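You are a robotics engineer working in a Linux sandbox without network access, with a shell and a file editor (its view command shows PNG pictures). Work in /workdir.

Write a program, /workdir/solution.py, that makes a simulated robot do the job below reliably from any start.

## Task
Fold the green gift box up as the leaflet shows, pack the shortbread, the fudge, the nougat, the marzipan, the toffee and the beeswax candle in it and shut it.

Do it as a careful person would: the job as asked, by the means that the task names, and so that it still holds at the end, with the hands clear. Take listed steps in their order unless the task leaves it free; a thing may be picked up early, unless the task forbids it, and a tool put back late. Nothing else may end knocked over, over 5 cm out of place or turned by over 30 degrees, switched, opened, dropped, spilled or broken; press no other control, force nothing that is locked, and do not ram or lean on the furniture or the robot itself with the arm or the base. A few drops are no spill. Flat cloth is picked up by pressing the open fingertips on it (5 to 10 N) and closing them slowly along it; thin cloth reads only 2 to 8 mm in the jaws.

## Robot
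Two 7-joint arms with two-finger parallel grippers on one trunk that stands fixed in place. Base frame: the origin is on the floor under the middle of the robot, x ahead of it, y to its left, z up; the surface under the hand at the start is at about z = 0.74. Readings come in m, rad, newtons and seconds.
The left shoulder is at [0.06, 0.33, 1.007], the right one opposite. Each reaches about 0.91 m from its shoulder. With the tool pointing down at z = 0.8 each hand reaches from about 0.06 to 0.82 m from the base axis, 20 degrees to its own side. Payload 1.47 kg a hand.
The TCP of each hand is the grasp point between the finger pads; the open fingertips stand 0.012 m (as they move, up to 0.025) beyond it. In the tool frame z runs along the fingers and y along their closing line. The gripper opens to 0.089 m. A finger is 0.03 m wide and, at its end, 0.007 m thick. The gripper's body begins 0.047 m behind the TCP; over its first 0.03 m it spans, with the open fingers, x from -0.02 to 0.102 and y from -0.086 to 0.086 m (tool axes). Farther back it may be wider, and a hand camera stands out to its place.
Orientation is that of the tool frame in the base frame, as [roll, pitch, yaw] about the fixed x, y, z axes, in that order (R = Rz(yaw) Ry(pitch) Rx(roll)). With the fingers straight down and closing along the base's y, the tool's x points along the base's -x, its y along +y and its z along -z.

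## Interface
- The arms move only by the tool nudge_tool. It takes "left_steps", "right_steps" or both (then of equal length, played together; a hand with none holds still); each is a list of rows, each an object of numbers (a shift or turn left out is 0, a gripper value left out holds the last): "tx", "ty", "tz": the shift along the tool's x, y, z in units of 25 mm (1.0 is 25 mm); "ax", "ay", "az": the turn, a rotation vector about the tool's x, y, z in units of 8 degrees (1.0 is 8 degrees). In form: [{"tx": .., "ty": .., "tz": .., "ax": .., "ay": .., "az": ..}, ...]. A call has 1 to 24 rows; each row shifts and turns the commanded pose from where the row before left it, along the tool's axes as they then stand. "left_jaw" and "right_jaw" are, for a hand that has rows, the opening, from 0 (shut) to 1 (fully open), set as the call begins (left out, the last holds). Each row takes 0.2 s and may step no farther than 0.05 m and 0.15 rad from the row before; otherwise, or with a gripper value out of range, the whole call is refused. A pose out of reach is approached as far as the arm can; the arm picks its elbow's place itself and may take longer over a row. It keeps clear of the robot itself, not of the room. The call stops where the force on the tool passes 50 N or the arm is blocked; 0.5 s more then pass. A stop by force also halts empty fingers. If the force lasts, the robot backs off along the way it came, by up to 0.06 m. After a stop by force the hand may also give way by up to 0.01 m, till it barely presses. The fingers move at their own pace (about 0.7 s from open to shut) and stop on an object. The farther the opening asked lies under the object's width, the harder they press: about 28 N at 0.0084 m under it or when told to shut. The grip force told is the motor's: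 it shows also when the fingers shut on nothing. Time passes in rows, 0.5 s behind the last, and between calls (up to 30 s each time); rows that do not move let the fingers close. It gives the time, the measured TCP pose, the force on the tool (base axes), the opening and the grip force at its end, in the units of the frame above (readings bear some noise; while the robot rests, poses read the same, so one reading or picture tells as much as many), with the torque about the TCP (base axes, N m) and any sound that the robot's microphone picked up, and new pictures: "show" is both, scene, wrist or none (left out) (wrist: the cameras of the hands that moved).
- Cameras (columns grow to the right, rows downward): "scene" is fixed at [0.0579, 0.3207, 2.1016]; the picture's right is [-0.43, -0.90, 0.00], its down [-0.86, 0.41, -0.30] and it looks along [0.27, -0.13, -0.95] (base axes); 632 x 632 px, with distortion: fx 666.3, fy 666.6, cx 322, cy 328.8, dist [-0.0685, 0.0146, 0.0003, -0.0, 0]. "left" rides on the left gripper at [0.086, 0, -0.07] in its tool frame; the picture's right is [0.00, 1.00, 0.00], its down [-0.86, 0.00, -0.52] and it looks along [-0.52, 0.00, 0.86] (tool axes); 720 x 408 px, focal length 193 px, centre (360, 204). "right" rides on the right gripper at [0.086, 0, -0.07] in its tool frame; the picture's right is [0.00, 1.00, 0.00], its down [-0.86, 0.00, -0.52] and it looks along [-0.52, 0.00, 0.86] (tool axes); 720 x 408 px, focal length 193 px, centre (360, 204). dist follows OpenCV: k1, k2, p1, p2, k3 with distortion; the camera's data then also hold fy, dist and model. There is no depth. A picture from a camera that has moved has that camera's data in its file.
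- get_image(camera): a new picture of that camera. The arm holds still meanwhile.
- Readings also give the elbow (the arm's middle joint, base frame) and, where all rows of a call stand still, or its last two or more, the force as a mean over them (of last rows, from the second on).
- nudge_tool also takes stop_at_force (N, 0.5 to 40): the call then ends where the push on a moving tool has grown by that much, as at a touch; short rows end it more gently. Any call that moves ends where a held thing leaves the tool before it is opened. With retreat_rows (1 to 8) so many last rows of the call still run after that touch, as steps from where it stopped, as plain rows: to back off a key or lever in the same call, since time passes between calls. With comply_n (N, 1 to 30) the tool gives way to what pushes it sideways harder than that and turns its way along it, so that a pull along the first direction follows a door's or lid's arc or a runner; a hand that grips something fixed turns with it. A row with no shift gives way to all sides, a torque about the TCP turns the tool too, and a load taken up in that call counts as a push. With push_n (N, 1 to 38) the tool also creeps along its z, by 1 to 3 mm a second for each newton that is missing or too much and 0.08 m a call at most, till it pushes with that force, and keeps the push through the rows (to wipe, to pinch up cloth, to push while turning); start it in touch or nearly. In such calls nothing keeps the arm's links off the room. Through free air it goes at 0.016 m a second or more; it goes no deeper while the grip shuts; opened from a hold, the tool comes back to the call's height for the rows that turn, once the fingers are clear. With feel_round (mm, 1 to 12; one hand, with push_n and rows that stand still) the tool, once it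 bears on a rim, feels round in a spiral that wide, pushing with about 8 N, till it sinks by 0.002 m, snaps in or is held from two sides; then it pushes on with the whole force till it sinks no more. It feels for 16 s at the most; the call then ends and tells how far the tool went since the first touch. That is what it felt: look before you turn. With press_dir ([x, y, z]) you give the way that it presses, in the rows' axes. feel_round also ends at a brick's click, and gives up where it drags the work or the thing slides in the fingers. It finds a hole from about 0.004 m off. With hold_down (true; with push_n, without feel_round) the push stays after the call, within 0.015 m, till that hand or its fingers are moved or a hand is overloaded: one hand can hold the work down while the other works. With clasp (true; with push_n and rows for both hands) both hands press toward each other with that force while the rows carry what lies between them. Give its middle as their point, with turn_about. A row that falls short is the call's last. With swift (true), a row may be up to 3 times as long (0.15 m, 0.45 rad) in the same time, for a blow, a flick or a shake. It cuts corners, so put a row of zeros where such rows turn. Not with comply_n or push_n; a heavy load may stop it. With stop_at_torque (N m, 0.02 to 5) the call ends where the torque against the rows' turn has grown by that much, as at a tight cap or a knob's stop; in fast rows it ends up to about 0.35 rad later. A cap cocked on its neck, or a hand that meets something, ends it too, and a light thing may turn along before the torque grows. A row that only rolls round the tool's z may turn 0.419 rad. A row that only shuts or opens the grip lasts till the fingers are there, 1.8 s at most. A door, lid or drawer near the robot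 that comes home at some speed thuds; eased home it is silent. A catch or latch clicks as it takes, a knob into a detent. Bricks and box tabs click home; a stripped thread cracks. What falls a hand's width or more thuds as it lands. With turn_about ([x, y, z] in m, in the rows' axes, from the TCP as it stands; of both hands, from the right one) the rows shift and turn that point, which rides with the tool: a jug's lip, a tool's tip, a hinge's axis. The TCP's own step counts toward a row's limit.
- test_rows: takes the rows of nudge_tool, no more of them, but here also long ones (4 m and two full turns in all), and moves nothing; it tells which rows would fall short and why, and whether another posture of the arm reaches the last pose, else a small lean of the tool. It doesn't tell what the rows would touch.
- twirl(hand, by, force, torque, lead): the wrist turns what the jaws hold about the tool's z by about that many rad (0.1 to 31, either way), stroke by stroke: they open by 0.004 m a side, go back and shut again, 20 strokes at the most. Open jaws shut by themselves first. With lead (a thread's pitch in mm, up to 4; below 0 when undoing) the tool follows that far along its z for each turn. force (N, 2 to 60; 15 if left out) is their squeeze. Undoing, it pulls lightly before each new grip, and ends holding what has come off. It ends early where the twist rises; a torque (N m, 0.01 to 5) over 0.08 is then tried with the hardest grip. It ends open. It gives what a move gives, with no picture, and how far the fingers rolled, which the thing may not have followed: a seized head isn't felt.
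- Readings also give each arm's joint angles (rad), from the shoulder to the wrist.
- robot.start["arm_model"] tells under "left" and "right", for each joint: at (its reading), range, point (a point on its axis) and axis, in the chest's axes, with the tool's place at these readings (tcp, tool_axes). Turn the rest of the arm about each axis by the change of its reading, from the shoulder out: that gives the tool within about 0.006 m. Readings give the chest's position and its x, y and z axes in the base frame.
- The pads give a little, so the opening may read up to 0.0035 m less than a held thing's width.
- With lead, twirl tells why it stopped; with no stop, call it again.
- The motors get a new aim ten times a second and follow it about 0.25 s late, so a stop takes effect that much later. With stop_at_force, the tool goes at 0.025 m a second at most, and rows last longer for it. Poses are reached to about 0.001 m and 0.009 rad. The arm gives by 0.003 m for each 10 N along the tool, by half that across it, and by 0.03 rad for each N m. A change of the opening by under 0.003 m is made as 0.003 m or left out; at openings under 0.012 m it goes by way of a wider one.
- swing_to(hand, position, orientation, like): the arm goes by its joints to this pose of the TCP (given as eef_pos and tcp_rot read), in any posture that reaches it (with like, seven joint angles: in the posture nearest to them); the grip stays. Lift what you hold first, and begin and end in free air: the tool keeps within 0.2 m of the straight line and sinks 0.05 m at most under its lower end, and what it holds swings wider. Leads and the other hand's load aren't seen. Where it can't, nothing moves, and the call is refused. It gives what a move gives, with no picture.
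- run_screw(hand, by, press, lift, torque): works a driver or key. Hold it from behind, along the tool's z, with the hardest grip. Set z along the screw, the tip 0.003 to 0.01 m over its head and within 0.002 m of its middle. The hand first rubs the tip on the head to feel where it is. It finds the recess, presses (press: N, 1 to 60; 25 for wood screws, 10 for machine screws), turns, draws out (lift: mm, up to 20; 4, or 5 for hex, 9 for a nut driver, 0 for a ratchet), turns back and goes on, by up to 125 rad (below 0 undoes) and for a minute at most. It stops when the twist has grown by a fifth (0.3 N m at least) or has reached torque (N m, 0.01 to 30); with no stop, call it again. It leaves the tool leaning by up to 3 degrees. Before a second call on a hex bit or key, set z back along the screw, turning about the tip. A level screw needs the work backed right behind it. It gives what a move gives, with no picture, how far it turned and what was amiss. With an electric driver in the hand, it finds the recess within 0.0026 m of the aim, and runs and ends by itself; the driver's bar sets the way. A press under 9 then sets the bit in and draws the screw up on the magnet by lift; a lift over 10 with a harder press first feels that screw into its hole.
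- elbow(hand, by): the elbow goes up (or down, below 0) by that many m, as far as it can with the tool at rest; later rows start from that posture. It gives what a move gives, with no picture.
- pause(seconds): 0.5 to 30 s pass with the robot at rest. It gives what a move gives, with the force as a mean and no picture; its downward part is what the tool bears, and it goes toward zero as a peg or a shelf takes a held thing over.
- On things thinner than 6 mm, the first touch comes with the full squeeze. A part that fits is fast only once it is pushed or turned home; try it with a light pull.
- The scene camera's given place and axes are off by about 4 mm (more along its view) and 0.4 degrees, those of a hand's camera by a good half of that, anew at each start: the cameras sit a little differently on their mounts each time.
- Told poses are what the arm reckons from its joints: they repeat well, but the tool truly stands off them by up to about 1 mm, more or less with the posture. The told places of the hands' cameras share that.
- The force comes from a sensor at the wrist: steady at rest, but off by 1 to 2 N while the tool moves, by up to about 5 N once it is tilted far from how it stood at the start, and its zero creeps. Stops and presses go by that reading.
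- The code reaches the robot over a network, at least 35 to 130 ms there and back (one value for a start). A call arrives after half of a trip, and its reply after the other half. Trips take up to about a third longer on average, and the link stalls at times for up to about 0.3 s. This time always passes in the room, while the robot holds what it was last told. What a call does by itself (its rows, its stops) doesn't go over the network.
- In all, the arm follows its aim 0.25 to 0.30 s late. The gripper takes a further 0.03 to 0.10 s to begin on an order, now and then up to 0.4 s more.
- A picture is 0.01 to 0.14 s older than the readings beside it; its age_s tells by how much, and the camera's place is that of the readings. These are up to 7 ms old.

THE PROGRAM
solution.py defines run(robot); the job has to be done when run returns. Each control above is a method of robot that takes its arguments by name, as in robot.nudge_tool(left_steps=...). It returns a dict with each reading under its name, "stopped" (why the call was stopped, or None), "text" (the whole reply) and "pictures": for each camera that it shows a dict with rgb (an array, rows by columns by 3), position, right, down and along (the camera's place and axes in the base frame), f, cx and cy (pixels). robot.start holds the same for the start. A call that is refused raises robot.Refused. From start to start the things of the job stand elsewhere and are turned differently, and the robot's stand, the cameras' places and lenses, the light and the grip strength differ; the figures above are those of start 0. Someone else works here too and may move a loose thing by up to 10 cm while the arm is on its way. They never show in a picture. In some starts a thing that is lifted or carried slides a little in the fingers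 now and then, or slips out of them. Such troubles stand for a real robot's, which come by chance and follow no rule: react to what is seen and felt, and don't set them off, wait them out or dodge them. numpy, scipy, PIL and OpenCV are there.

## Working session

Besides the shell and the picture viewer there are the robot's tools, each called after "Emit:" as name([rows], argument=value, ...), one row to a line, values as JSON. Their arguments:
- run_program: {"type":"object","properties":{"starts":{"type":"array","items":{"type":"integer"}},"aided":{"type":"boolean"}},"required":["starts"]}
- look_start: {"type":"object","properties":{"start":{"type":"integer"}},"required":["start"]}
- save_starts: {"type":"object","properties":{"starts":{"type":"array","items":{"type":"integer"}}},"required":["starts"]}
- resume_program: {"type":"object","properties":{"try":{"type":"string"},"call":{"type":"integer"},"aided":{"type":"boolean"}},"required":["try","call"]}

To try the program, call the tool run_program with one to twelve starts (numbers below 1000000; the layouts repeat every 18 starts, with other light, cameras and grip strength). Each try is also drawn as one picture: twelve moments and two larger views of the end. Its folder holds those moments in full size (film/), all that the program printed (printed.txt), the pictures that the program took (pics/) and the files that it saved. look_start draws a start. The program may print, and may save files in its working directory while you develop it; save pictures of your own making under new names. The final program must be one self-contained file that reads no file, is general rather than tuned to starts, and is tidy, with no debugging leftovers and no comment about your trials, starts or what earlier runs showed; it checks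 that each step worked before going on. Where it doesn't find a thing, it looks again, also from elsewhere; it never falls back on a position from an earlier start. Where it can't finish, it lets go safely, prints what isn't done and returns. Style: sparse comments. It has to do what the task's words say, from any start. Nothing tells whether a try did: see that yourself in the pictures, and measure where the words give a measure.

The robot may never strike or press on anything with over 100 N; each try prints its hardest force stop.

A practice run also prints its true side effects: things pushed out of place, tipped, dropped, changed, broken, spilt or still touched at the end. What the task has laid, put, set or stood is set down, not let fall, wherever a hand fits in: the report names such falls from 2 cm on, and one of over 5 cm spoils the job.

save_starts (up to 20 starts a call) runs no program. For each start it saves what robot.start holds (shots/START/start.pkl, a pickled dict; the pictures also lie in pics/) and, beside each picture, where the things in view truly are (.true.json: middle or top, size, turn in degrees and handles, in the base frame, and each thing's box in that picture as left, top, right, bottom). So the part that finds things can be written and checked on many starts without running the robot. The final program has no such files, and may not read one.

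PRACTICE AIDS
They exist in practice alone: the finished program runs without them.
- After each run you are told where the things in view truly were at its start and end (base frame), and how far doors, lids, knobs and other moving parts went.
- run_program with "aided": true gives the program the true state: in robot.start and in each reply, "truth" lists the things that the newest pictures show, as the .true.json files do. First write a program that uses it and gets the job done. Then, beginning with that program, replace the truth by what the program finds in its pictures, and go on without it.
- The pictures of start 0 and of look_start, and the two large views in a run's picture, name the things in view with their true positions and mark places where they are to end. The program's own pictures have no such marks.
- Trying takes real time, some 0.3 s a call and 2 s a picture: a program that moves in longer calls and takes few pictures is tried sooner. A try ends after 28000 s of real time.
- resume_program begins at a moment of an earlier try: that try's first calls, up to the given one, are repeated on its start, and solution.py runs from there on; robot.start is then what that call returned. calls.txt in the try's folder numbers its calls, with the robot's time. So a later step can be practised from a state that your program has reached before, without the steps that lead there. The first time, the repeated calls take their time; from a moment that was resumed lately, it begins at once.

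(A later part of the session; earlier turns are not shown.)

```bash
cd /workdir && cat src/d_bench.py
```

```text
Way = namedtuple('Way', 'hand jaw keys detail cost')
Sighting = namedtuple('Sighting', 'score middle yaw')


class Bench:
    """Keeps track of the box and the things, and brings the hands to their work."""

    def __init__(self, robot):
        self.robot, self.g, self.eyes = robot, Hands(robot), Eyes(robot.start)
        self.box, self.things, self.held, self.last_seen = self.eyes.box, {}, None, None
        self.doing, self.creases = 'finding the box', ['near side']

    @property
    def centre(self):
        return V(*self.box.state[:2], TABLE)

    @property
    def axes(self):
        return rot(UP, self.box.state[2])

    def P(self, p, M, point=TIP):
        """The TCP pose that puts a point of the tool at p; p and M are in the box's frame."""
        M = self.axes @ M
        return self.centre + self.axes @ np.asarray(p, float) - M @ point, M

    def local(self, p):
        return (p - self.centre) @ self.axes

    def at(self, h, point=TIP):
        p, M = self.g.pose(h)
        return self.local(p + M @ point)

    def force(self, h):
        return self.g.wrench(h)[:3] @ self.axes

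    def pictures(self, hands=(L, R)):
        return [view for h in hands for view in self.eyes.views(self.robot.get_image(camera=h))]

    def take_stock(self):
        """Tell the planner what stands on the table."""
        rim, things = self.box.outline(), [t.middle for t in self.things.values()]
        high = np.r_[0, np.flatnonzero(rim[:, 2] > TABLE + 0.01)[::2]]
        points = np.vstack([rim[high]] + things)
        self.g.obstacles = points, points, np.repeat((0.002, 0.028), (len(high), len(things)))
        self.g.yielding = np.r_[self.box.hangs_on(self.creases[0])[high], np.zeros(len(things))]
        for h in (L, R):
            self.g.straighten(h)

    def go(self, ways, stay=None):
        """Choose the best of some ways to do a thing and take the hand to its first pose."""
        g, best = self.g, (-9, None, None, 0)
        self.take_stock()
        hopes = [(g.glance(way.hand, way.keys, way.jaw)[0], way) for way in ways]
        for hope, way in sorted(((s - way.cost, way) for s, way in hopes if s > 0.1), key=lambda x: -x[0])[:25]:
            if hope < best[0] + 0.1:
                break
            score, moves, state = g.plan([(way.hand, way.keys[0], way.jaw)], stay=stay)
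            if score > 0:
                score = min(score, g.rate(way.hand, way.keys, way.jaw, state)[0])
            if score > 0.1 and score - way.cost > best[0]:
                best = score - way.cost, way, moves, score
        if best[1] is None:
            raise Failed('there is no free way for a hand')
        note(f'arrange {best[1].hand} score {best[3]:.2f} cost {best[1].cost:.2f} 0 moves {len(best[2])} {np.round(split(self.axes.T @ best[1].keys[0][1])[1])}')  # DEV
        return best[1] if g.travel(best[2]) else None

    def look_down(self, h, place, height, turn=0):
        """Take a hand to where its camera overlooks a place."""
        cams = [(90 if h == L else 270) + turn + t for t in (0, 30, -30, 60, -60)]
        shifts = [V(x, y, 0) for x in (0, 0.06, -0.06, -0.12) for y in (0, 0.08, -0.08)]
        self.go([Way(h, WMAX, [(V(*place[:2], TABLE + height) + 0.04 * az(cam) + d, ori(cam))], None, 0.04 * i + 3 * np.linalg.norm(d))
                 for i, cam in enumerate(cams) for d in shifts])

    def survey(self):
        """Find the blank, learn how the hand cameras sit, and map the table around it."""
        g, eyes, box = self.g, self.eyes, self.box
        first, waiting = eyes.views(self.robot.start), [L, R]
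        g.move({h: [(np.maximum(p, V(-9, -9, 1.07)), M)] for h, (p, M) in g.cmd.items()})
        for h, y in ((L, 0.32), (R, -0.22), (L, 0.36), (R, -0.26)):
            if h in waiting and g.swing(h, (V(0.46, y, 1.07), ori(90 if h == L else 285))):
                waiting.remove(h)
        if waiting:
            raise Failed('the arms cannot take up their posture')
        views = self.pictures()
        box.state[:3] = 0.47, 0.17, 0
        box.state = eyes.fit(eyes.search(views + first, 0.27, 60), views, box.spread(0))
        self.find_things(THINGS, views[1:])
        g.fence = eyes.back_line(views + first, self.things)
        # The leaflet behind the blank leans well back; what stands beside it may be nearly upright.
        g.slopes = np.interp(g.fence[:, 1] - (self.centre + self.axes @ V(0, 0.066, 0))[1], (-0.13, -0.11), (0.14, 0.5))
        for _ in range(3):
            views = []
            for turn, height in ((45, 0.2), (-35, 0.16)):
                self.look_down(L, self.centre + self.axes @ V(0, 0.13, 0), height, turn)
                self.look_down(R, self.centre + self.axes @ V(0, -0.09, 0), height, -turn)
                views += self.pictures()
                self.find_things(THINGS.keys() - self.things.keys(), views[-1:])
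            box.state = eyes.fit(eyes.search(views[2:], 0.15, 30), views, box.spread(0), calibrate=True)
            self.last_seen = box.state.copy()
            self.seen('survey', views)  # DEV
            if all(eyes.fits(box.state, [view]) for view in views):
                return
        raise Failed('the flat box is not found')

    def find_things(self, names, views):
        for name in names:
            sighting = Sighting(*self.eyes.find(name, views, self.centre - V(0, 0.24, 0), 0.33))
            note('thing', name, sighting)  # DEV
            if sighting.score > 0.6:
                self.things[name] = sighting

    def see(self, *folded):
        """Look where the box is and how its creases stand; those named may be at any angle. Tells whether it has moved."""
        eyes, box = self.eyes, self.box
        for turn in (0, 40, -40, 80):
            views = self.pictures()
            state = eyes.track(box.state, views, folded)
            if not eyes.fits(state, views, 3.5):
                guesses = eyes.search(views, 0.14, 35), self.last_seen, np.r_[state[:3], self.last_seen[3:]]
                state = max([state] + [eyes.track(guess, views, folded) for guess in guesses], key=lambda s: eyes.score(s, views) + 8 * (s is state))
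            self.seen(folded, views, state)  # DEV
            if eyes.fits(state, views):
                moved = (np.abs(state - box.state)[:3] > (0.012, 0.012, 4)).any()
                inside = {name: (self.local(t.middle), t.yaw - box.state[2]) for name, t in self.things.items() if self.packed(name)}
                box.state, self.last_seen = state, state.copy()
                self.things.update({name: Sighting(1, self.centre + self.axes @ p, yaw + state[2]) for name, (p, yaw) in inside.items()})
                if moved:
                    self.let_go()
                return moved
            self.let_go()
            for h, v in ((L, 0.13), (R, -0.1)):
                if h != self.g.carrying:
                    self.look_down(h, self.centre + V(0, v, 0), 0.24, turn)
        raise Failed('the box is not recognised')

    def stance(self, spot, M):
        pose = self.P(spot, M, lowest(M))
        return [raised(pose, 0.06), pose]

    def stances(self, spots):
        turns = ((0, 0), (0, -35), (0, 35), (60, -35), (-60, 35), (60, 0), (-60, 0), (90, -70), (-90, 70))
        return {h: [((*spot, CARD), ori(to + cam, lean, to + off)) for lean in (25, 33) for cam, off in turns for spot in spots[h]]
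                for h, to in ((L, 90), (R, 270)) if h in spots}

    def pair(self, ways, stances):
        """The best pair of a way to work and a stance for the other hand, with the moves that lead there."""
        g, rated, pairs = self.g, {}, []
        self.take_stock()
        for h in {OTHER[way.hand] for way in ways}:
            options = [(s, 0.15 + 0.002 * i) for i, s in enumerate(stances[h])]
            if self.held and self.held[0] == h and any(self.held[1] == s[0] for s in stances[h]):
                options.append((self.held[1:], 0))
            rated[h] = [(s, cost) + g.glance(h, self.stance(*s)[1:], 0) for s, cost in options]
        for way in ways:
            score, body = g.glance(way.hand, way.keys, way.jaw, folding=True)
            mine = [(min(score, steady, segment_gaps(body, other).min() / 0.025), cost, s)
                    for s, cost, steady, other in rated[OTHER[way.hand]] if min(score, steady) > 0.1]
            pairs += sorted(((hope - cost - way.cost, cost, way, s) for hope, cost, s in mine if hope > 0), key=lambda x: -x[0])[:5]
        best = -9, None
        for hope, cost, way, s in sorted(pairs, key=lambda x: -x[0])[:30]:
            if hope < best[0] + 0.1:
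                break
            holder, stance = OTHER[way.hand], self.stance(*s)
            work = [(holder, stance, 0)] * (cost > 0) + [(way.hand, way.keys, way.jaw)]
            score, moves, state = g.plan([(h, poses[0], w) for h, poses, w in work],
                                         self.held[0] if cost and self.held else None, None if cost else holder)
            for h, poses, w in work:
                if score > 0:
                    more, state = g.rate(h, poses, w, state, folding=h != holder)
                    score = min(score, more)
            if score > 0.15 and score - cost - way.cost > best[0]:
                best = score - cost - way.cost, way, s, cost > 0, moves
                kept = score, cost  # DEV
        if best[1] is None:
            raise Failed('the arms cannot reach this fold')
        note(f'arrange {best[1].hand} score {kept[0]:.2f} cost {best[1].cost:.2f} {kept[1]:.2f} moves {len(best[4])} hold {best[2][0]} {np.round(split(best[2][1])[1])} {np.round(np.degrees(split(best[2][1])[0]))}')  # DEV
        return best[1:]

    def arrange(self, ways, stances, force=33):
        """Take one hand to its work and hold the box down with the other."""
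        for _ in range(4):
            way, stance, anew, moves = self.pair(ways(), stances)
            if anew:
                self.let_go()
            self.g.travel(moves)
            if not self.see():
                self.hold(OTHER[way.hand], *stance, force)
                return way
        raise Failed('the box does not stay in place')

    def hold(self, h, spot, M, force):
        g, pose = self.g, self.stance(spot, M)[1]
        if not self.held:
            g.move({h: [raised(pose, 0.04), raised(pose, 0.006)]})
            g.tare(h)
            g.move({h: [pose, g.loaded(h, pose, force * UP, lowest(M))]}, step=0.005)
        self.held = h, spot, M
        for _ in range(3):
            self.rep(h, 'hold', lowest(M))  # DEV
            lack = force - g.wrench(h)[2]
            if abs(lack) < 4:
                return
            g.move({h: [g.loaded(h, g.cmd[h], lack * UP, lowest(M))]}, step=0.005)
        raise Stopped('the box cannot be held down')

    def let_go(self):
        if self.held:
            h, self.held = self.held[0], None
            pose = self.g.pose(h)
            self.g.move({h: [pose, raised(pose, 0.004), raised(pose, 0.06)]})

    def holds(self, h):
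        return self.g.last[h + '_finger_force'] > 5 and self.g.width(h) > 0.012

    def back_off(self):
        """Set down what is carried, open the fingers and lift both hands off the work."""
        g, h = self.g, self.g.carrying
        if h and self.holds(h):
            g.move({h: [g.shifted(h, (0.007 - self.at(h)[2]) * UP)]}, step=0.01, stop_at_force=5)
        g.carrying = self.held = None
        for h in (R, L):
            pose, w = g.pose(h), g.width(h)
            g.move({h: [pose] * 3 + [raised(pose, np.clip(0.13 - self.at(h)[2], 0.03, 0.1))]}, step=0.015, jaw={h: min(WMAX, w + 0.015 * (w > 0.002))})

    def berth(self, wish):
        """The place (x, y, yaw) nearest to wish that the box can be slid to with room to work around it."""
        start, rim = self.box.state[:3], self.local(self.box.outline()[::2])

        def gaps(place):
            P = rim @ rot(UP, place[2]).T + V(*place[:2], TABLE)
            things = [beside(name, P - t.middle, t.yaw).min() for name, t in self.things.items() if not self.packed(name)]
            return V(min(things, default=1), (self.g.back(P[:, 1]) - P[:, 0]).min())

        def cost(place):
            lack = np.maximum(0, (0.024, 0.05) - gaps(place)) / 0.012
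            return (((place - wish) / (0.1, 0.1, 15)) ** 2).sum() + lack @ lack + np.abs(place - start) @ (4, 4, 0.02)

        depth, least = max(0.262, self.g.back(start[1]) - start[0]), np.minimum(gaps(start) - 0.001, 0.006)
        places = [start + (x, y, yaw) for x in np.linspace(-0.08, 0.08, 17) for y in np.linspace(-0.135, 0.06, 14) for yaw in range(-24, 25, 4)]
        for place in sorted((p for p in places if self.g.back(start[1]) - p[0] <= depth + 1e-6), key=cost):
            if all((gaps(start + t * (place - start)) >= least).all() for t in (0.2, 0.4, 0.6, 0.8, 1)):
                return place

    def packed(self, name):
        return name in self.things and (np.abs(self.local(self.things[name].middle)[:2]) < (0.08, 0.055)).all()

    def slide(self, p, along, wish):
        """Pinch an upright wall at p and slide the box over the table to a better place."""
        g, start = self.g, self.box.state[:3].copy()
        for _ in range(4):
            self.let_go()
            start = self.box.state[:3].copy()
            shift = self.berth(wish) - start
            note('berth', start, shift)  # DEV
            if (np.abs(shift) < (0.008, 0.02, 5)).all():
                return

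            def poses(M, part):
                turns = [(t * V(*shift[:2], 0), rot(UP, t * shift[2])) for t in np.linspace(0, part, 5)]
                return [self.P(d @ self.axes + turn @ p, turn @ M) for d, turn in turns]

            turns = [(ori(cam, lean, to), lean / 100) for cam in (along, along + 180) for lean, to in ((0, 0), (12, along), (12, along + 180))]
            way = self.go([Way(h, 0.04, [raised(poses(M, part)[0], 0.045)] + poses(M, part), (M, part), cost + 0.8 * (1 - part) + 0.1 * (h == L))
                           for h in (L, R) for M, cost in turns for part in (1, 0.5)])
            if not self.see():
                h, path = way.hand, poses(*way.detail)
                g.move({h: [raised(path[0], 0.035), path[0]]}, step=0.02)
                g.grip(h, 0)
                self.rep(h, 'pinch')  # DEV
                g.move({h: path[1:]}, step=0.012)
                g.grip(h, 0.04)
                g.move({h: [raised(path[-1], 0.06)]})
                self.box.state[:3] += way.detail[1] * shift
                if not self.see():
                    return
```

```bash
cd /workdir && sed -n 1,330p src/e_job.py
```

```text
# A point of the crease, the azimuth in which the flap lies from it, its length, and how far it is folded over.
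# The tuck is creased only lightly: its spring is what keeps the lid shut.
FLAPS = {'near side': (V(-HALF_U, -0.005, 0), 180, 0.049, 169), 'far side': (V(HALF_U, 0.005, 0), 0, 0.049, 169),
         'near wing': (V(-0.0925, 0.205, 0), 180, 0.04, 169), 'far wing': (V(0.0925, 0.205, 0), 0, 0.04, 169),
         'inner wall': (V(0, -0.128, 0), 270, 0.05, 140), 'tuck': (V(0, 0.269, 0), 90, 0.041, 100)}
SLOTS = {'shortbread': (-0.052, 0.03), 'fudge': (0.002, 0.033), 'nougat': (0.052, 0.03),
         'marzipan': (0.002, -0.03), 'toffee': (-0.052, -0.031), 'beeswax candle': (0.054, -0.031)}
FRONT, BACK = V(0, -HALF_V, CARD / 2), V(0, HALF_V, CARD / 2)


def flap_turn(out, cam, skew, tilt):
    return rot(az(out), skew) @ ori(cam, tilt, out)


def pad(M, out, w):
    """The lower corner of the pad that lies towards azimuth out."""
    return V(lowest(M)[0], np.sign(M[:, 1] @ az(out)) * w / 2, tip_ext(w))


class Job(Bench):
    def expect(self, angles):
        for name, angle in angles.items():
            for full in self.box.names:
                if full.endswith(name):
                    self.box[full] = angle

    def until(self, what, step, *args):
        """Repeat a step till it reports that it has worked."""
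        note('STEP', what, args[:1])  # DEV
        self.doing = what
        for _ in range(5):
            try:
                if step(*args):
                    return
            except Stopped:
                self.back_off()
                self.see(*self.creases)
            note('RETRY')  # DEV
        raise Failed('five tries did not work')

    def check(self, angles):
        """Look at the creases in work, which should now stand at about these angles."""
        self.expect(angles)
        self.see(*self.creases)

    def lift_edge(self, h, hinge, out, length, M, rest, force=15, w=0.055):
        """Bear on a flap's cut edge with one pad and take it up along its arc. Returns where its crease was felt."""
        g, o, tip = self.g, az(out), pad(M, out, w)
        inward = lambda a: (M.T @ -radial(out, a)).tolist()

        def arc(goal, rows):
            d = self.at(h, touch) - hinge
            now = np.degrees(np.arctan2(d[2], o @ d))
            load = lambda a: self.axes @ (radial(out, a) * force - radial(out, a + 90) * 4 * np.clip((a - rest) / 15, 0, 1))
            path = [g.loaded(h, self.P(hinge + length * radial(out, a), M, touch), load(a), touch)[0] for a in np.linspace(now, goal, rows + 1)]
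            g.move({h: [g.shifted(h, x - path[0]) for x in path[1:]]}, push_n=force, press_dir=inward((now + goal) / 2 - 5))
            self.rep(h, f'a{goal}', touch)  # DEV

        for _ in range(3):
            touch = tip - V(0, 0, length * np.sin(D(rest)))
            p = hinge + o * (length * np.cos(D(rest)) + 0.004) - 0.0006 * UP
            g.move({h: [self.P(hinge + o * (length + 0.004) + 0.005 * UP, M, tip)]})
            g.tare(h)
            g.move({h: [self.P(p, M, tip), self.P(p - 0.007 * o, M, tip)]}, step=0.003)
            self.rep(h, 'in', touch)  # DEV
            g.move({h: [g.shifted(h, 0.0003 * k * UP) for k in range(1, 4)]}, push_n=force + 1, press_dir=inward(rest))
            self.rep(h, 'in', touch)  # DEV
            if self.force(h) @ o > 0.4 * force:
                hinge = hinge + o * np.clip(o @ (self.at(h, touch) - hinge) - length + 0.002, -0.003, 0.003) * (rest == 0)
                arc(42, 5)
            bears = self.force(h) @ radial(out, 42) > 0.4 * force and self.at(h, touch)[2] > 0.015
            if bears:
                arc(72, 3)
            p, high = self.at(h, tip), length + 0.012
            g.move({h: [self.P(x, M, tip) for x in (p, V(*p[:2], high) + 0.01 * o, hinge + o * (length + 0.004) + high * UP)]}, step=0.015)
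            if bears:
                break
            rest = max(rest, 3)
        return hinge

    def over(self, hinge, out, length, cam, skew, tilt, a):
        """The back of the shut fingers against a flap that stands at angle a."""
        M = flap_turn(out, cam, skew, np.interp(a, (40, 120), (3, tilt)))
        back = V(lowest(M)[0], -np.sign(M[:, 1] @ az(out)) * 0.007, TIP[2])
        return self.P(hinge + CARD / 2 * (UP + radial(out, a - 90)) + 0.675 * length * radial(out, a), M, back)

    def squash(self, hinge, out, length, cam, skew, tilt):
        M = flap_turn(out, cam, skew, min(tilt, 14))
        return [self.P(hinge + CARD / 2 * UP + r * length * radial(out, a) + n * radial(out, a - 90), M, lowest(M))
                for a, r, n in ((135, 0.65, 0.003), (150, 0.78, 0.0015), (160, 0.82, 0.0015), (169, 0.82, 0.0015))]

    def flap(self, name, spots, least):
        """Fold a flap up and well over, as it springs back."""
        g, (hinge, out, length, most) = self.g, FLAPS[name]
        far, self.creases = 135 if most > 150 else most, [name] + [name[:-4] + ear for ear in ('front ear', 'back ear') if 'side' in name]

        def ways():
            found = []
            for skew, tilt, h, cam in product((0, 12, -12, 24, -24), (25, 13), [OTHER[h] for h in spots], (out + 90, out - 90)):
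                M, how = flap_turn(out, cam, skew, 5), (hinge, out, length, cam, skew, tilt)
                edge = hinge + az(out) * (length + 0.004)
                keys = [self.P(p, M, pad(M, out, 0.055)) for p in (edge + 0.06 * UP, edge, hinge + length * radial(out, 85))]
                keys += [self.over(*how, a) for a in (90, far)] + self.squash(*how)[-1:] * (most > 150)
                found.append(Way(h, 0.055, keys, how[3:], (abs(skew) + 25 - tilt) / 60 + 0.02 * ((az(cam)[1] > 0.5) == (h == R))))
            return found

        way = self.arrange(ways, self.stances(spots))
        h, (cam, skew, tilt) = way.hand, way.detail
        if self.box[name] < 25:
            hinge = self.lift_edge(h, hinge, out, length, flap_turn(out, cam, skew, 5), max(0, self.box[name] - 3))
        M, p, how = flap_turn(out, cam, skew, 3), hinge + az(out) * (length + 0.008), (hinge, out, length, cam, skew, tilt)
        g.move({h: [self.P(p + (length + 0.011) * UP, M)] * 2 + [self.P(p + 0.01 * UP, M, V(lowest(M)[0], 0, TIP[2]))]}, jaw={h: 0}, step=0.02)
        g.move({h: [self.over(*how, a) for a in np.linspace(27, far, 8)]}, step=0.012)
        self.rep(h, 'over')  # DEV
        if most > 150:
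            g.move({h: self.squash(*how)}, step=0.005)
            self.rep(h, 'squash', snap=True)  # DEV
        g.wait(2 if most > 150 else 0.5)
        back = [self.over(*how, a) for a in np.linspace(far - 20, 62, 5)]
        g.move({h: back + [raised(back[-1], 0.045)] * 2}, step=0.015)
        self.check({name: 66, 'wall top': 6} if name == 'inner wall' else dict(zip(self.creases, (0.53 * most, -37, -37))))
        return self.box[name] > least

    def ear_pose(self, su, sv, M, a):
        e = V(-su * np.sin(D(a)), sv * np.cos(D(a)), 0)
        n = V(-su * np.cos(D(a)), -sv * np.sin(D(a)), 0)
        stand = CARD / 2 + 0.015 * abs(M[:, 0] @ n) + 0.007 * abs(M[:, 1] @ n) + max(0, -0.022 * M[:, 2] @ n)
        slant = np.interp(a, (-58, -35), (0.004, 0))
        z = np.interp(a, (40, 100), (0.007, 0.019)) + (M @ (TIP - lowest(M)))[2]
        return self.P(V(su * HALF_U, sv * 0.0733, z) + 0.04 * e - (stand + slant) * n, M)

    def ear(self, su, sv):
        """Sweep an ear round; low down, so that the side does not give way instead."""
        end, out = 'far' if su > 0 else 'near', 90 - 90 * su
        name = f"{end} {'back' if sv > 0 else 'front'} ear"
        self.creases = name, end + ' side'

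        def ways():
            found = []
            for (h, own), to in product(((L, 90), (R, 270)), [out + su * sv * t for t in (0, 35, 70, -30, -60)]):
                for cam, lean in [(own + t, 10) for t in (0, 45, -45, 90, -90)] + [(to + t, 20) for t in (180, 0, 150, 210)]:
                    M = ori(cam, lean, to)
                    keys = [self.ear_pose(su, sv, M, a) for a in (-58, -20, 20, 60, 110, 163)]
                    cost = lean / 200 + 0.05 * (1 - az(cam) @ az(own)) + 0.1 * (1 - az(to) @ az(out + su * sv * 15))
                    found.append(Way(h, 0, [raised(keys[0], 0.06)] + keys + [raised(keys[3], 0.065)], M, cost))
            return found

        way = self.arrange(ways, self.stances({L: [(0, 0.05), (0.045, 0.02), (0.04, 0.15)], R: [(0, -0.05), (-0.035, -0.02), (-0.06, -0.115)]}))
        g, h, at = self.g, way.hand, lambda a: self.ear_pose(su, sv, way.detail, a)
        note('ear', su, sv, np.round(split(way.detail)[1]), np.round(np.degrees(split(way.detail)[0])))  # DEV
        g.move({h: [at(-58)]}, step=0.025)
        g.move({h: [at(a) for a in np.linspace(-38, 163, 11)] + [at(163)]}, step=0.018)
        self.rep(h, 'ear')  # DEV
        g.move({h: [at(a) for a in (140, 115, 90, 72)] + [raised(at(72), 0.06)] * 2}, step=0.02)
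        self.check({name: 82, end + ' side': self.box[end + ' side'] - 5})
        return self.box[name] > 68

    def front_wall(self):
        """Take the front wall by its creased inner wall and stand it up."""
        g, box, self.creases = self.g, self.box, ('front wall', 'inner wall')
        first = min(box['front wall'], 60)
        slope = np.clip(first + box['wall top'] + box['inner wall'], 75, 100)

        def grasp(cam, skew, a, r=0.025):
            b = np.interp(a, (first, 91), (slope, 90))
            return self.P(FRONT + 0.0515 * radial(270, a) + r * radial(270, b), flap_turn(270, cam, skew, 90 - b))

        def ways():
            return [Way(R, 0.045, [grasp(cam, skew, first, 0.07), grasp(cam, skew, first), grasp(cam, skew, 91)], (cam, skew), abs(skew) / 60)
                    for skew in (0, -10, -20, 10) for cam in (0, 180)]

        cam, skew = self.arrange(ways, self.stances({L: [(0, 0.05)]})).detail
        g.move({R: [grasp(cam, skew, first)]}, step=0.02)
        g.grip(R, 0)
        self.rep(R, f'pinch {g.width(R)}')  # DEV
        g.move({R: [grasp(cam, skew, a) for a in np.linspace(first, 91, 8)[1:]]}, step=0.008)
        self.rep(R, 'raised')  # DEV
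        g.wait(2)
        M = flap_turn(270, cam, skew, 0)
        g.move({R: [g.cmd[R], self.P(V(0, -0.095, 0.08), M), self.P(V(0, -0.105, 0.115), M)]}, jaw={R: 0.05}, step=0.012)
        self.check({'front wall': 46, 'wall top': 6, 'inner wall': 30})
        return box['front wall'] > 30

    def roll(self):
        """One finger rolls the inner wall over the front ears and down; the other keeps the front wall upright."""
        g, box, w, self.creases = self.g, self.box, 0.042, ('front wall', 'inner wall')

        def path(cam, skew):
            turns = [(V(0, v, z), flap_turn(270, cam, skew, tilt)) for v, z, tilt in (
                (-0.145, 0.115, 20), (-0.14, 0.068, 30), (-0.118, 0.067, 35), (-0.092, 0.073, 38), (-0.065, 0.071, 40),
                (-0.0495, 0.062, 38), (-0.046, 0.052, 22), (-0.0473, 0.038, 8), (-0.053, 0.0305, 0))]
            return [self.P(p, M, pad(M, 90, w) * (0, 1, 1)) for p, M in turns]

        def ways():
            return [Way(R, w, path(cam, skew), (cam, skew), abs(skew) / 60) for skew in (0, -10, -20, 10) for cam in (0, 180)]

        cam, skew = self.arrange(ways, self.stances({L: [(0, 0.05)]})).detail
        M = flap_turn(270, cam, skew, 0)
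        g.move({R: path(cam, skew)[:2]})
        for part in (slice(2, 6), slice(6, 9)):  # DEV
            g.move({R: path(cam, skew)[part]}, step=0.008)  # DEV
            self.rep(R, 'roll', pad(M, 90, w) * (0, 1, 1), snap=True)  # DEV
        #FINAL g.move({R: path(cam, skew)[2:]}, step=0.008)
        for v, z, jaw in ((-0.069, 0.026, 0.03), (-0.0705, 0.022, 0.021), (-0.0725, 0.02, 0.013), (-0.0734, 0.02, 0)):
            self.straddle(V(0, v, z), M, jaw)
        locked = g.width(R) < 0.022 and self.latch(M, ori(cam, 12, 180))
        g.grip(R, 0.04)
        g.move({R: [g.shifted(R, 0.085 * UP)] * 2})
        self.check(dict(zip(('front wall', 'wall top', 'inner wall', 'front ear', 'side'), (90, 86, 94, 90, 89) if locked else (51, 20, 60, 82, 85))))
        return box['front wall'] > 80 and box['wall top'] + box['inner wall'] > 150

    def straddle(self, p, M, jaw):
        self.g.move({R: [self.P(p, M, V(0, 0, tip_ext(jaw)))] * 3}, jaw={R: jaw}, step=0.01)
        self.rep(R, f"w {jaw} {self.g.width(R)} {self.g.last['right_finger_force']}", snap=jaw == 0)  # DEV
        return self.g.last['text'].count('click')

    def latch(self, upright, M):
        """The right hand squeezes the double wall at its foot again and again while the left bears on its top, till the tabs click."""
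        g = self.g
        self.straddle(V(0, -0.069, 0.022), upright, 0.02)
        for v, jaw in ((-0.069, 0.02), (-0.0725, 0), (-0.0725, 0.0125)):
            self.straddle(V(-0.05, v, 0.011), M, jaw)
        self.let_go()
        self.expect({'front wall': 90, 'wall top': 55, 'inner wall': 121, 'front ear': 90, 'side': 88})
        views = self.pictures()
        state = self.eyes.track(self.box.state, views, ())
        self.seen((), views, state)  # DEV
        self.box.state = state
        poses = [self.P(V(0.08, -0.0715, 0.05), N, lowest(N))
                 for N in (ori(to + cam, lean, to) for to, lean, cam in product((10, 30, 55, 80), (25, 33), (0, 60, -60, 90, -90)))]
        pose = self.go([Way(L, 0, [raised(p, 0.03), p], p, 0.01 * i) for i, p in enumerate(poses)], R).detail
        g.move({L: [raised(pose, 0.008)]})
        g.tare(L)
        clicks = 0
        for down, inward in ((0.003, 0.001), (0.008, 0.003), (0.012, 0.005), (0.015, 0.006), (0.018, 0.007), (0.021, 0.008)):
            g.move({L: [(pose[0] + self.axes @ V(0, inward, -down), pose[1])]}, step=0.003)
            self.rep(L, f'press {down}', lowest(pose[1]))  # DEV
            clicks += g.last['text'].count('click')
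            if g.wrench(L)[2] > 31:
                break
        for _ in range(6):
            done = clicks > 1
            clicks += self.straddle(V(-0.05, -0.0715, 0.011), M, 0.016) + self.straddle(V(-0.05, -0.073, 0.011), M, 0)
            self.rep(L, 'L', lowest(pose[1]))  # DEV
            if done:
                break
        self.straddle(V(-0.05, -0.0725, 0.011), M, 0.016)
        borne = g.wrench(L)[2] > 15
        g.move({L: [pose, raised(pose, 0.05)]})
        return clicks > 0 or borne

    def back_wall(self):
        """Crease the back wall by tipping the tray up over it; the tray stays tipped and the lid flat."""
        g, corner, self.creases = self.g, V(-0.015, 0, TIP[2]), ('base', 'back wall')
        at = lambda M, a, gap=0: self.P(BACK + (0.1551 + gap) * radial(270, a) + 0.033 * radial(270, a + 90), M, corner)

        def ways():
            turns = [(ori(270, lean, 270), cost) for lean, cost in ((20, 0), (12, 0.2), (28, 0.2))]
            return [Way(R, 0, [raised(at(M, 0, 0.008), 0.05)] + [at(M, a) for a in (0, 30, 60, 93)], M, cost) for M, cost in turns]

        stances = [((0, 0.112, CARD), ori(90 + cam, 33, 90 + off)) for cam, off in ((0, 0), (0, 20), (0, -20), (30, 0), (-30, 0))]
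        M = self.arrange(ways, {L: stances}).detail
        g.move({R: [at(M, 0, 0.008), at(M, 0, 0.002)]}, step=0.02)
        g.tare(R)
        g.move({R: [at(M, 0, -0.003)]}, step=0.003)
        for a0, a1 in ((0, 15), (15, 40), (40, 65), (65, 93)):
            g.move({R: [g.shifted(R, at(M, a)[0] - at(M, a0)[0]) for a in np.linspace(a0, a1, 6)[1:]]},
                   push_n=8, press_dir=(M.T @ -radial(270, (a0 + a1) / 2)).tolist())
            self.rep(R, f'tip {a1}', corner, snap=a1 == 93)  # DEV
        g.wait(2)
        g.move({R: [at(M, a, -0.001) for a in (80, 65, 50)] + [at(M, 45, 0.02)] + [raised(at(M, 45, 0.02), 0.04)] * 2}, step=0.02)
        self.check({'base': 38, 'back wall': 0})
        return self.box['base'] > 20

    def tray_down(self):
        """Press the tray back on to the table by its double wall, which seats that wall too."""
        g, self.creases = self.g, ('base', 'back wall')
        self.withdraw(L)
        at = lambda M, a, gap=0: self.P(BACK + 0.1503 * radial(270, a) + (0.0494 + gap) * radial(270, a + 90), M)
        turns = [(ori(cam, lean, 270), lean / 30 + abs(cam - 270) / 900) for lean in (0, 8, 16) for cam in (270, 225, 315)]
        tipped = self.box['base']
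        M = self.go([Way(R, 0, [at(M, tipped, 0.03), at(M, 0)], M, cost) for M, cost in turns]).detail
        g.move({R: [at(M, a) for a in np.linspace(tipped, 2, 5)]}, step=0.012)
        g.move({R: [at(M, 0), g.loaded(R, at(M, 0, -0.001), 36 * UP, TIP)]}, step=0.004)
        self.rep(R, 'ridge', snap=True)  # DEV
        g.move({R: [at(M, 0)] + [at(M, 0, 0.06)] * 2})
        self.check({'base': 0, 'back wall': 39, 'wall top': 87, 'inner wall': 93})
        return self.box['base'] < 8

    def grasps(self, name):
        """Ways to take a thing from where it stands to its slot."""
        g, (length, width, _), thing = self.g, THINGS[name], self.things[name]
        slot, rim, ways = self.centre + self.axes @ V(*SLOTS[name], CARD), self.box.outline(), []
        walls = rim[(rim[:, 2] > TABLE + 0.01) & (rim[:, 2] < TABLE + 0.06), :2]

        def free(middle, cam, w):
            """The room left beside the fingers."""
            F = np.array([middle + x * az(cam) + s * (w / 2 + y) * az(cam + 90) for x, y, s in product((-0.015, 0, 0.015), (0, 0.008), (-1, 1))])
            gaps = [beside(other, F - t.middle, t.yaw).min() for other, t in self.things.items() if other != name]
            bulk = np.array([middle + 0.092 * az(cam)] + [middle + s * 0.055 * az(cam + 90) for s in (-1, 1)])
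            behind = np.linalg.norm(bulk[:, None, :2] - g.fence, axis=-1).min(1) * np.sign(g.back(bulk[:, 1]) - bulk[:, 0]) - 0.022
            return min(gaps + [np.linalg.norm(F[:, None, :2] - walls, axis=-1).min() - 0.005]), behind.min()

        for turn in range(0, 360, 90 if length > width else 30):
            size, cam = length if turn % 180 == 90 else width, thing.yaw + turn
            gap, behind = free(thing.middle, cam, size)
            for end in self.box.state[2] + V(270, 90) + 90 * (size > width):
                cost = 0.1 * (size > width) + max(0, 0.01 - gap) * 60 + max(0, 0.006 - free(slot, end, size)[0]) * 60 + max(0, 0.01 - behind) * 12
                for h in (R, L):
                    home = np.degrees(np.arctan2(*(g.arm[h].pt[1] - thing.middle)[1::-1]))
                    for lean, to in ((0, 0), (12, cam), (12, cam + 180), (10, home), (10, home + 180), (20, cam + 180)):
                        M = ori(cam, lean, to)
                        N, up = rot(UP, end - cam) @ M, (0.007 + 0.0002 * lean) * UP
                        pick, place = ((p + up - T @ V(0, 0, tip_ext(size)), T) for p, T in ((thing.middle, M), (slot, N)))
                        own = az(270 if h == R else 90)
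                        extra = lean / 100 + abs(M[2, 1]) + 0.25 * (h == L) + 0.04 * (2 - own @ (az(cam) + az(end)))
                        keys = [raised(pick, 0.065), pick, raised(pick, 0.065)]
                        ways.append(Way(h, size + np.clip(gap, 0.007, 0.018), keys, (size, place), cost + extra))
        rated = []
        for way in sorted(ways, key=lambda w: w.cost):
            if len(rated) > 12 and way.cost > rated[0].cost + 0.9:
                break
            score = g.glance(way.hand, [raised(way.detail[1], 0.062), way.detail[1]], way.jaw)[0]
            if score > 0.15:
                rated.append(way._replace(cost=way.cost + 1 - score))
        return rated

    def spot(self, name, views, span):
```

```bash
cd /workdir && sed -n 331,800p src/e_job.py; cat src/z_dev.py
```

```text
        """Look for a thing around where it was; tells whether it was found."""
        near = self.things[name].middle
        sighting = Sighting(*self.eyes.find(name, views, near, span, TABLE + CARD * self.packed(name)))
        sighting = self.spotted(name, views, sighting)  # DEV
        if sighting.score > 0.5:
            self.things[name] = sighting
        return sighting.score > 0.5

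    def seek(self, name):
        """Look for a thing from several places."""
        self.things.pop(name, None)
        for x, y in ((0, -0.3), (0, -0.08), (0.1, -0.22), (-0.1, -0.22), (0, -0.42)):
            self.look_down(R, self.centre + V(x, y, 0), 0.22)
            self.find_things([n for n in THINGS if not self.packed(n)], self.pictures([R]))
            if name in self.things:
                return
        raise Failed(f'the {name} is not found')

    def stays(self, name, h):
        """Look at a thing under the hand; tells whether it still stands as planned for."""
        before = self.things[name]
        views = self.pictures([h])
        if not (self.spot(name, views, 0.03) or self.spot(name, views, 0.15)):
            self.g.move({h: [self.g.shifted(h, 0.03 * UP)]})
            self.seek(name)
            return False
        now = self.things[name]
        return np.linalg.norm(now.middle - before.middle) < 0.012 and abs((now.yaw - before.yaw + 90) % 180 - 90) < 12

    def pack(self, name):
        g = self.g
        self.creases = ['back wall']
        if name not in self.things:
            self.seek(name)
        self.take_stock()
        planned, box = self.things[name], self.box.state[:3].copy()
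        way = self.go(self.grasps(name))
        h, (size, place) = way.hand, way.detail

        def pick():
            now = self.things[name]
            turn = rot(UP, (now.yaw - planned.yaw + 90) % 180 - 90)
            return now.middle + turn @ (way.keys[1][0] - planned.middle), turn @ way.keys[1][1]

        for height in (0.028, 0):
            if not self.stays(name, h) or g.move({h: [raised(pick(), height)] * 2}, step=0.02 if height else 0.005, stop_at_force=8):
                g.move({h: [g.shifted(h, 0.03 * UP)]})
                return False
        for w in (size - 0.004, 0.015):
            g.grip(h, w)
            self.rep(h, f"grip {size} {g.width(h)} {g.last[h + '_finger_force']}")  # DEV
            if self.holds(h):
                break
        g.carrying, size = self.holds(h) and h, max(g.width(h), size * (not self.holds(h)))
        rest = self.things.pop(name)
        if g.carrying and not g.move({h: [g.shifted(h, 0.065 * UP)]}, step=0.02) and self.holds(h):
            rest = Sighting(1, self.centre + self.axes @ V(*SLOTS[name], CARD), box[2] + 90)
            if self.go([Way(h, g.jaw[h], [raised(place, 0.062), place], None, 0)]) and self.holds(h):
                self.set_down(h, place, box)
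        g.carrying = None
        g.grip(h, size + 0.009)
        p, M = g.cmd[h]
        g.move({h: [(V(*p[:2], TABLE + 0.11), M)] * 2}, step=0.02)
        self.things[name] = rest
        self.stays(name, h)
        thing = self.things[name]
        askew = abs((thing.yaw - self.box.state[2]) % 180 - 90) * (THINGS[name][0] > THINGS[name][1])
        return np.abs(self.local(thing.middle)[:2] - SLOTS[name]).max() < 0.007 and askew < 12

    def set_down(self, h, place, box):
        g = self.g
        self.see()
        turn = rot(UP, self.box.state[2] - box[2])
        place = self.centre + turn @ (place[0] - V(*box[:2], TABLE)), turn @ place[1]
        if not g.move({h: [raised(place, 0.062), raised(place, 0.028)]}, step=0.02):
            g.tare(h)
            g.move({h: [raised(place, 0.008), raised(place, 0.004), raised(place, 0.002), place]}, step=0.004, stop_at_force=5)
            self.rep(h, f'set {g.width(h)}')  # DEV

    def shut(self):
        """The left hand swings the lid over and cradles it while the right leads the tuck in behind the front wall."""
        g, w, self.creases = self.g, 0.085, ('back wall', 'lid', 'tuck')
        now = self.box['back wall'], self.box['lid']

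        def behind(N, wall, lid, along, gap=0):
            p = BACK + 0.0483 * radial(90, wall) + along * radial(90, wall + lid) + (CARD / 2 + gap) * radial(90, wall + lid - 90)
            return self.P(p, N, V(0, -np.sign(N[1, 1]) * (w / 2 + 0.005), tip_ext(w)))

        def cradle(N, z, v=0.079):
            return self.P(V(0, v, z), N, V(0, np.sign(N[1, 1]) * w / 2, tip_ext(w)))

        def swing(N):
            stages = ((45, 1, 0.13, 0.012), (60, 4, 0.125, 0.004), (75, 8, 0.12), (90, 12, 0.11), (90, 25, 0.1), (90, 42, 0.09), (90, 55, 0.085))
            return [behind(N, *a) for a in [(*now, 0.19, 0.05), (*now, 0.13, 0.03)] + [s for s in stages if sum(s[:2]) > sum(now)]]

        def ways():
            return [Way(L, w, [raised(swing(N)[0], 0.05)] + swing(N) + [cradle(N, 0.024)], N, 0) for N in (ori(0, 30, 90), ori(180, 30, 90))]

        N = self.arrange(ways, {R: [((0, -0.0991, 0.039), ori(270, 30, 270))]}, 11).detail
        g.move({L: swing(N)[:2]}, step=0.02)
        g.move({L: swing(N)[2:]}, step=0.012)
        self.rep(L, 'pushed', snap=True)  # DEV
        g.move({L: [cradle(N, 0.052, 0.083), cradle(N, 0.041)]}, step=0.005)
        self.rep(L, 'cradle', snap=True)  # DEV
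        at = lambda v, z: self.P(V(0, v, z), ori(270, 8, 270), V(-0.015, 0, TIP[2]))
        (p, M), self.held = g.pose(R), None
        g.move({R: [(p + self.axes @ d, M) for d in (V(0, 0, 0), V(0, -0.004, 0.002), V(0, -0.025, 0.005))] + [at(-0.105, 0.085)]}, step=0.008)
        self.rep(R, 'outside', snap=True)  # DEV
        g.move({R: [at(-0.092, 0.083), at(-0.083, 0.068), at(-0.075, 0.06), at(-0.0625, 0.056)]}, step=0.005)
        self.rep(R, 'tucked', snap=True)  # DEV
        g.move({L: [cradle(N, 0.024)]}, step=0.004)
        self.rep(L, 'down', snap=True)  # DEV
        g.move({R: [at(-0.085, 0.056), at(-0.085, 0.095), at(-0.045, 0.095), at(-0.045, 0.06), at(-0.045, 0.048)]}, step=0.01)
        self.rep(R, 'home', snap=True)  # DEV
        g.move({L: [g.shifted(L, self.axes @ V(0, 0.02, 0.07))]}, step=0.015)
        g.move({R: [g.shifted(R, self.axes @ V(0, -0.04, 0.07))]}, step=0.015)
        g.wait(3)
        self.check({'back wall': 88, 'lid': 91, 'tuck': 87, 'back ear': 90})
        return self.box['back wall'] + self.box['lid'] > 176

    def fold(self):
        base = {L: [(0.045, 0.02), (0, 0.05)], R: [(-0.035, -0.02), (0, -0.05)]}
        lid = {L: [(0, 0.2), (0.03, 0.2), (0.04, 0.24)], R: [(0, 0.17), (-0.03, 0.17), (0.03, 0.17)]}
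        self.until('folding the near side', self.flap, 'near side', base, 78)
        self.slide(V(-HALF_U, 0, 0.028), 270, V(0.47, 0.14, 8))
        self.until('folding the far side', self.flap, 'far side', base, 78)
        for su, sv in ((1, 1), (-1, 1), (-1, -1), (1, -1)):
            self.until('folding an ear', self.ear, su, sv)
        self.until('creasing the inner wall', self.flap, 'inner wall', {L: [(0, 0.05)]}, 45)
        self.until('raising the front wall', self.front_wall)
        self.until('locking the front wall', self.roll)
        self.slide(V(0, -0.0735, 0.028), 0, V(0.47, 0.02, 8))
        self.until('creasing the back wall', self.back_wall)
        for name, least in (('far wing', 84), ('near wing', 84), ('tuck', 30)):
            self.until(f'folding the {name}', self.flap, name, lid, least)
        self.until('setting the tray down', self.tray_down)

    def fill(self):
        missing = list(THINGS)
        for _ in range(3):
            for name in missing:
                self.until(f'packing the {name}', self.pack, name)
            self.look_down(R, self.centre + self.axes @ V(0, 0.06, 0), 0.17)
            views = self.pictures([R])
            missing = [name for name in THINGS if not (self.spot(name, views, 0.02) and self.packed(name))]
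            if not missing:
                return
        raise Failed('not seen in the box: ' + ', '.join(missing))

    def withdraw(self, *hands):
        self.let_go()
        for h in hands:
            self.go([Way(h, self.g.jaw[h], [self.g.park(h)], None, 0)])


def run(robot):
    job = Job(robot)
    try:
        job.survey()
        job.fold()
        job.fill()
        job.until('shutting the lid', job.shut)
        job.withdraw(L, R)
        note('DONE')  # DEV
    except (Failed, robot.Refused) as why:
        note('FAILED', why)  # DEV
        print(f'Not done: {job.doing} and all that follows ({why}).')
        with suppress(Failed, robot.Refused):
            job.back_off()


import pickle, time
np.set_printoptions(precision=3, suppress=True, linewidth=200)
_f = open('log.txt', 'w')
_h = open('hist.pkl', 'wb')
TRUTH, CALLS, FRESH = {}, [0], set()
NAMES = {'left side': 'near side', 'right side': 'far side', 'left front ear': 'near front ear', 'right front ear': 'far front ear',
         'left back ear': 'near back ear', 'right back ear': 'far back ear', 'left lid wing': 'near wing', 'right lid wing': 'far wing', 'lid flap': 'tuck'}
SNAP = True


def note(*a):
    _f.write(' '.join(str(x) for x in a) + '\n'); _f.flush()


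def keep(*a):
    pickle.dump(a, _h); _h.flush()


def learn(o):
    for t in o.get('truth', []) or []:
        n = t['name'][15:] if 'now' in t else t['name']
        TRUTH[NAMES.get(n, n)] = t; FRESH.add(NAMES.get(n, n))


def trace(g, control, args):
    o = g.last; CALLS[0] += 1; FRESH.clear()
    for l in o['text'].split('\n'):
        if l.strip() and not l.startswith(('clock', 'left_', 'right_', 'chest', 'stopped in', 'left joints', 'right joints')) and 'stops so far' not in l: note('   |', l[:220])
    if o['stopped']: note('   stopped:', o['stopped'][:150])
    keep('call', CALLS[0], control, {k: v for k, v in args.items() if 'steps' not in k}, {k: v for k, v in o.items() if k not in ('pictures', 'text', 'truth')})
    gap = segment_gaps(*[g.arm[h].capsules(g.joints(h), g.width(h)) for h in (L, R)]).min()
    if gap < 0.008: note(f'   GAP {gap:.3f}')


def short(n):
    return n if ' ' not in n else ''.join(w[0] for w in n.split()) + ('g' if 'wing' in n else '')


def angles():
    return ' '.join(f"{short(n)}={t['now']:.0f}" for n, t in sorted(TRUTH.items()) if n in FRESH and 'now' in t and abs(t['now']) > 0.5)


def _pictures(s, hands=(L, R)):
    views = []
    for h in hands:
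        o = s.robot.get_image(camera=h); CALLS[0] += 1; learn(o); views += s.eyes.views(o)
        views[-1].number = CALLS[0]
    return views


def cams(views):
    return [(v.hand, getattr(v, 'number', 0), {k: x for k, x in v.picture.items() if k != 'rgb'}) for v in views]


def _rep(s, h, tag='', point=TIP, snap=False):
    if snap and SNAP and TRUTH and not DRY(s):
        views = s.pictures([R if h == R or tag in ('pushed', 'cradle', 'down') else L])
        keep('snap', CALLS[0], tag, cams(views), s.box.state.copy(), dict(TRUTH), set(FRESH), dict(s.eyes.mount), s.eyes.gain)
    note(f"#{CALLS[0]} {tag} t={s.g.last['clock']} {h[0]} p={np.round(s.at(h, point) * 1000, 1)} F={np.round(s.force(h), 1)} ", angles())


def DRY(s):
    return getattr(s.robot, 'dry', False) is True


def true_state(s):
    x = s.box.state.copy(); b = TRUTH['green gift box']
    for n in s.box.names:
        if n in FRESH and (s.box[n] or abs(TRUTH[n]['now']) > 3): x[s.box.slot(n)] = TRUTH[n]['now']
    x[:3] = *b['centre'][:2], b['yaw']
    if b['tilt'] > 5:
        x[:2] -= HALF_V * (1 - np.cos(D(b['tilt']))) * az(b['yaw'] + 90)[:2]
        x[s.box.slot('base')] = b['tilt']; x[s.box.slot('back wall')] = 0
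    return x


def _seen(s, folded, views, state=None):
    if DRY(s): return None
    st = s.box.state if state is None else state
    keep('see', CALLS[0], folded, cams(views), s.box.state.copy(), dict(TRUTH), set(FRESH), dict(s.eyes.mount), s.eyes.gain)
    keep('job', CALLS[0], {n: tuple(t) for n, t in s.things.items()}, s.held, (s.g.fence, s.g.slopes), dict(s.g.cmd), dict(s.g.jaw), dict(s.g.zero), st)
    text = f"#{CALLS[0]} see {folded} t={s.g.last['clock']} agree={s.eyes.agreement(st, views).sum(1).round()} d={((st - s.box.state)[:3] * (1000, 1000, 1)).round(1)}"
    if not TRUTH:
        note(text, ' '.join(f'{short(n)}={st[s.box.slot(n)]:.0f}' for n in s.box.names if st[s.box.slot(n)]))
        return state
    x = true_state(s); e = st - x
    note(text, 'err', (e[:3] * (1000, 1000, 1)).round(1), ' '.join(f'{short(n)}={x[i]:.0f}' + (f'({e[i]:+.0f})' if abs(e[i]) > 3 else '') + '?' * (n not in FRESH and n != 'base') for n in s.box.names for i in [s.box.slot(n)] if st[i] or x[i]))


def _spotted(s, name, views, sighting):
    if DRY(s): return s.things[name]
    keep('spot', CALLS[0], name, cams(views), s.box.state.copy(), dict(TRUTH), set(FRESH), dict(s.eyes.mount), s.eyes.gain, tuple(s.things[name]))
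    text = f'#{CALLS[0]} spot {name} {sighting.score:.2f} local {(s.local(sighting.middle) * 1000).round(1)} {sighting.yaw}'
    if name in FRESH:
        t = TRUTH[name]; text += f" err {((sighting.middle[:2] - t['centre'][:2]) * 1000).round(1)} {(sighting.yaw - t['yaw'] + 90) % 180 - 90:.0f} tilt {t['tilt']} z {t['foot_top_z']}"
    note(text)
    return sighting


Bench.rep, Bench.seen, Bench.pictures, Bench.spotted = _rep, _seen, _pictures, _spotted
```

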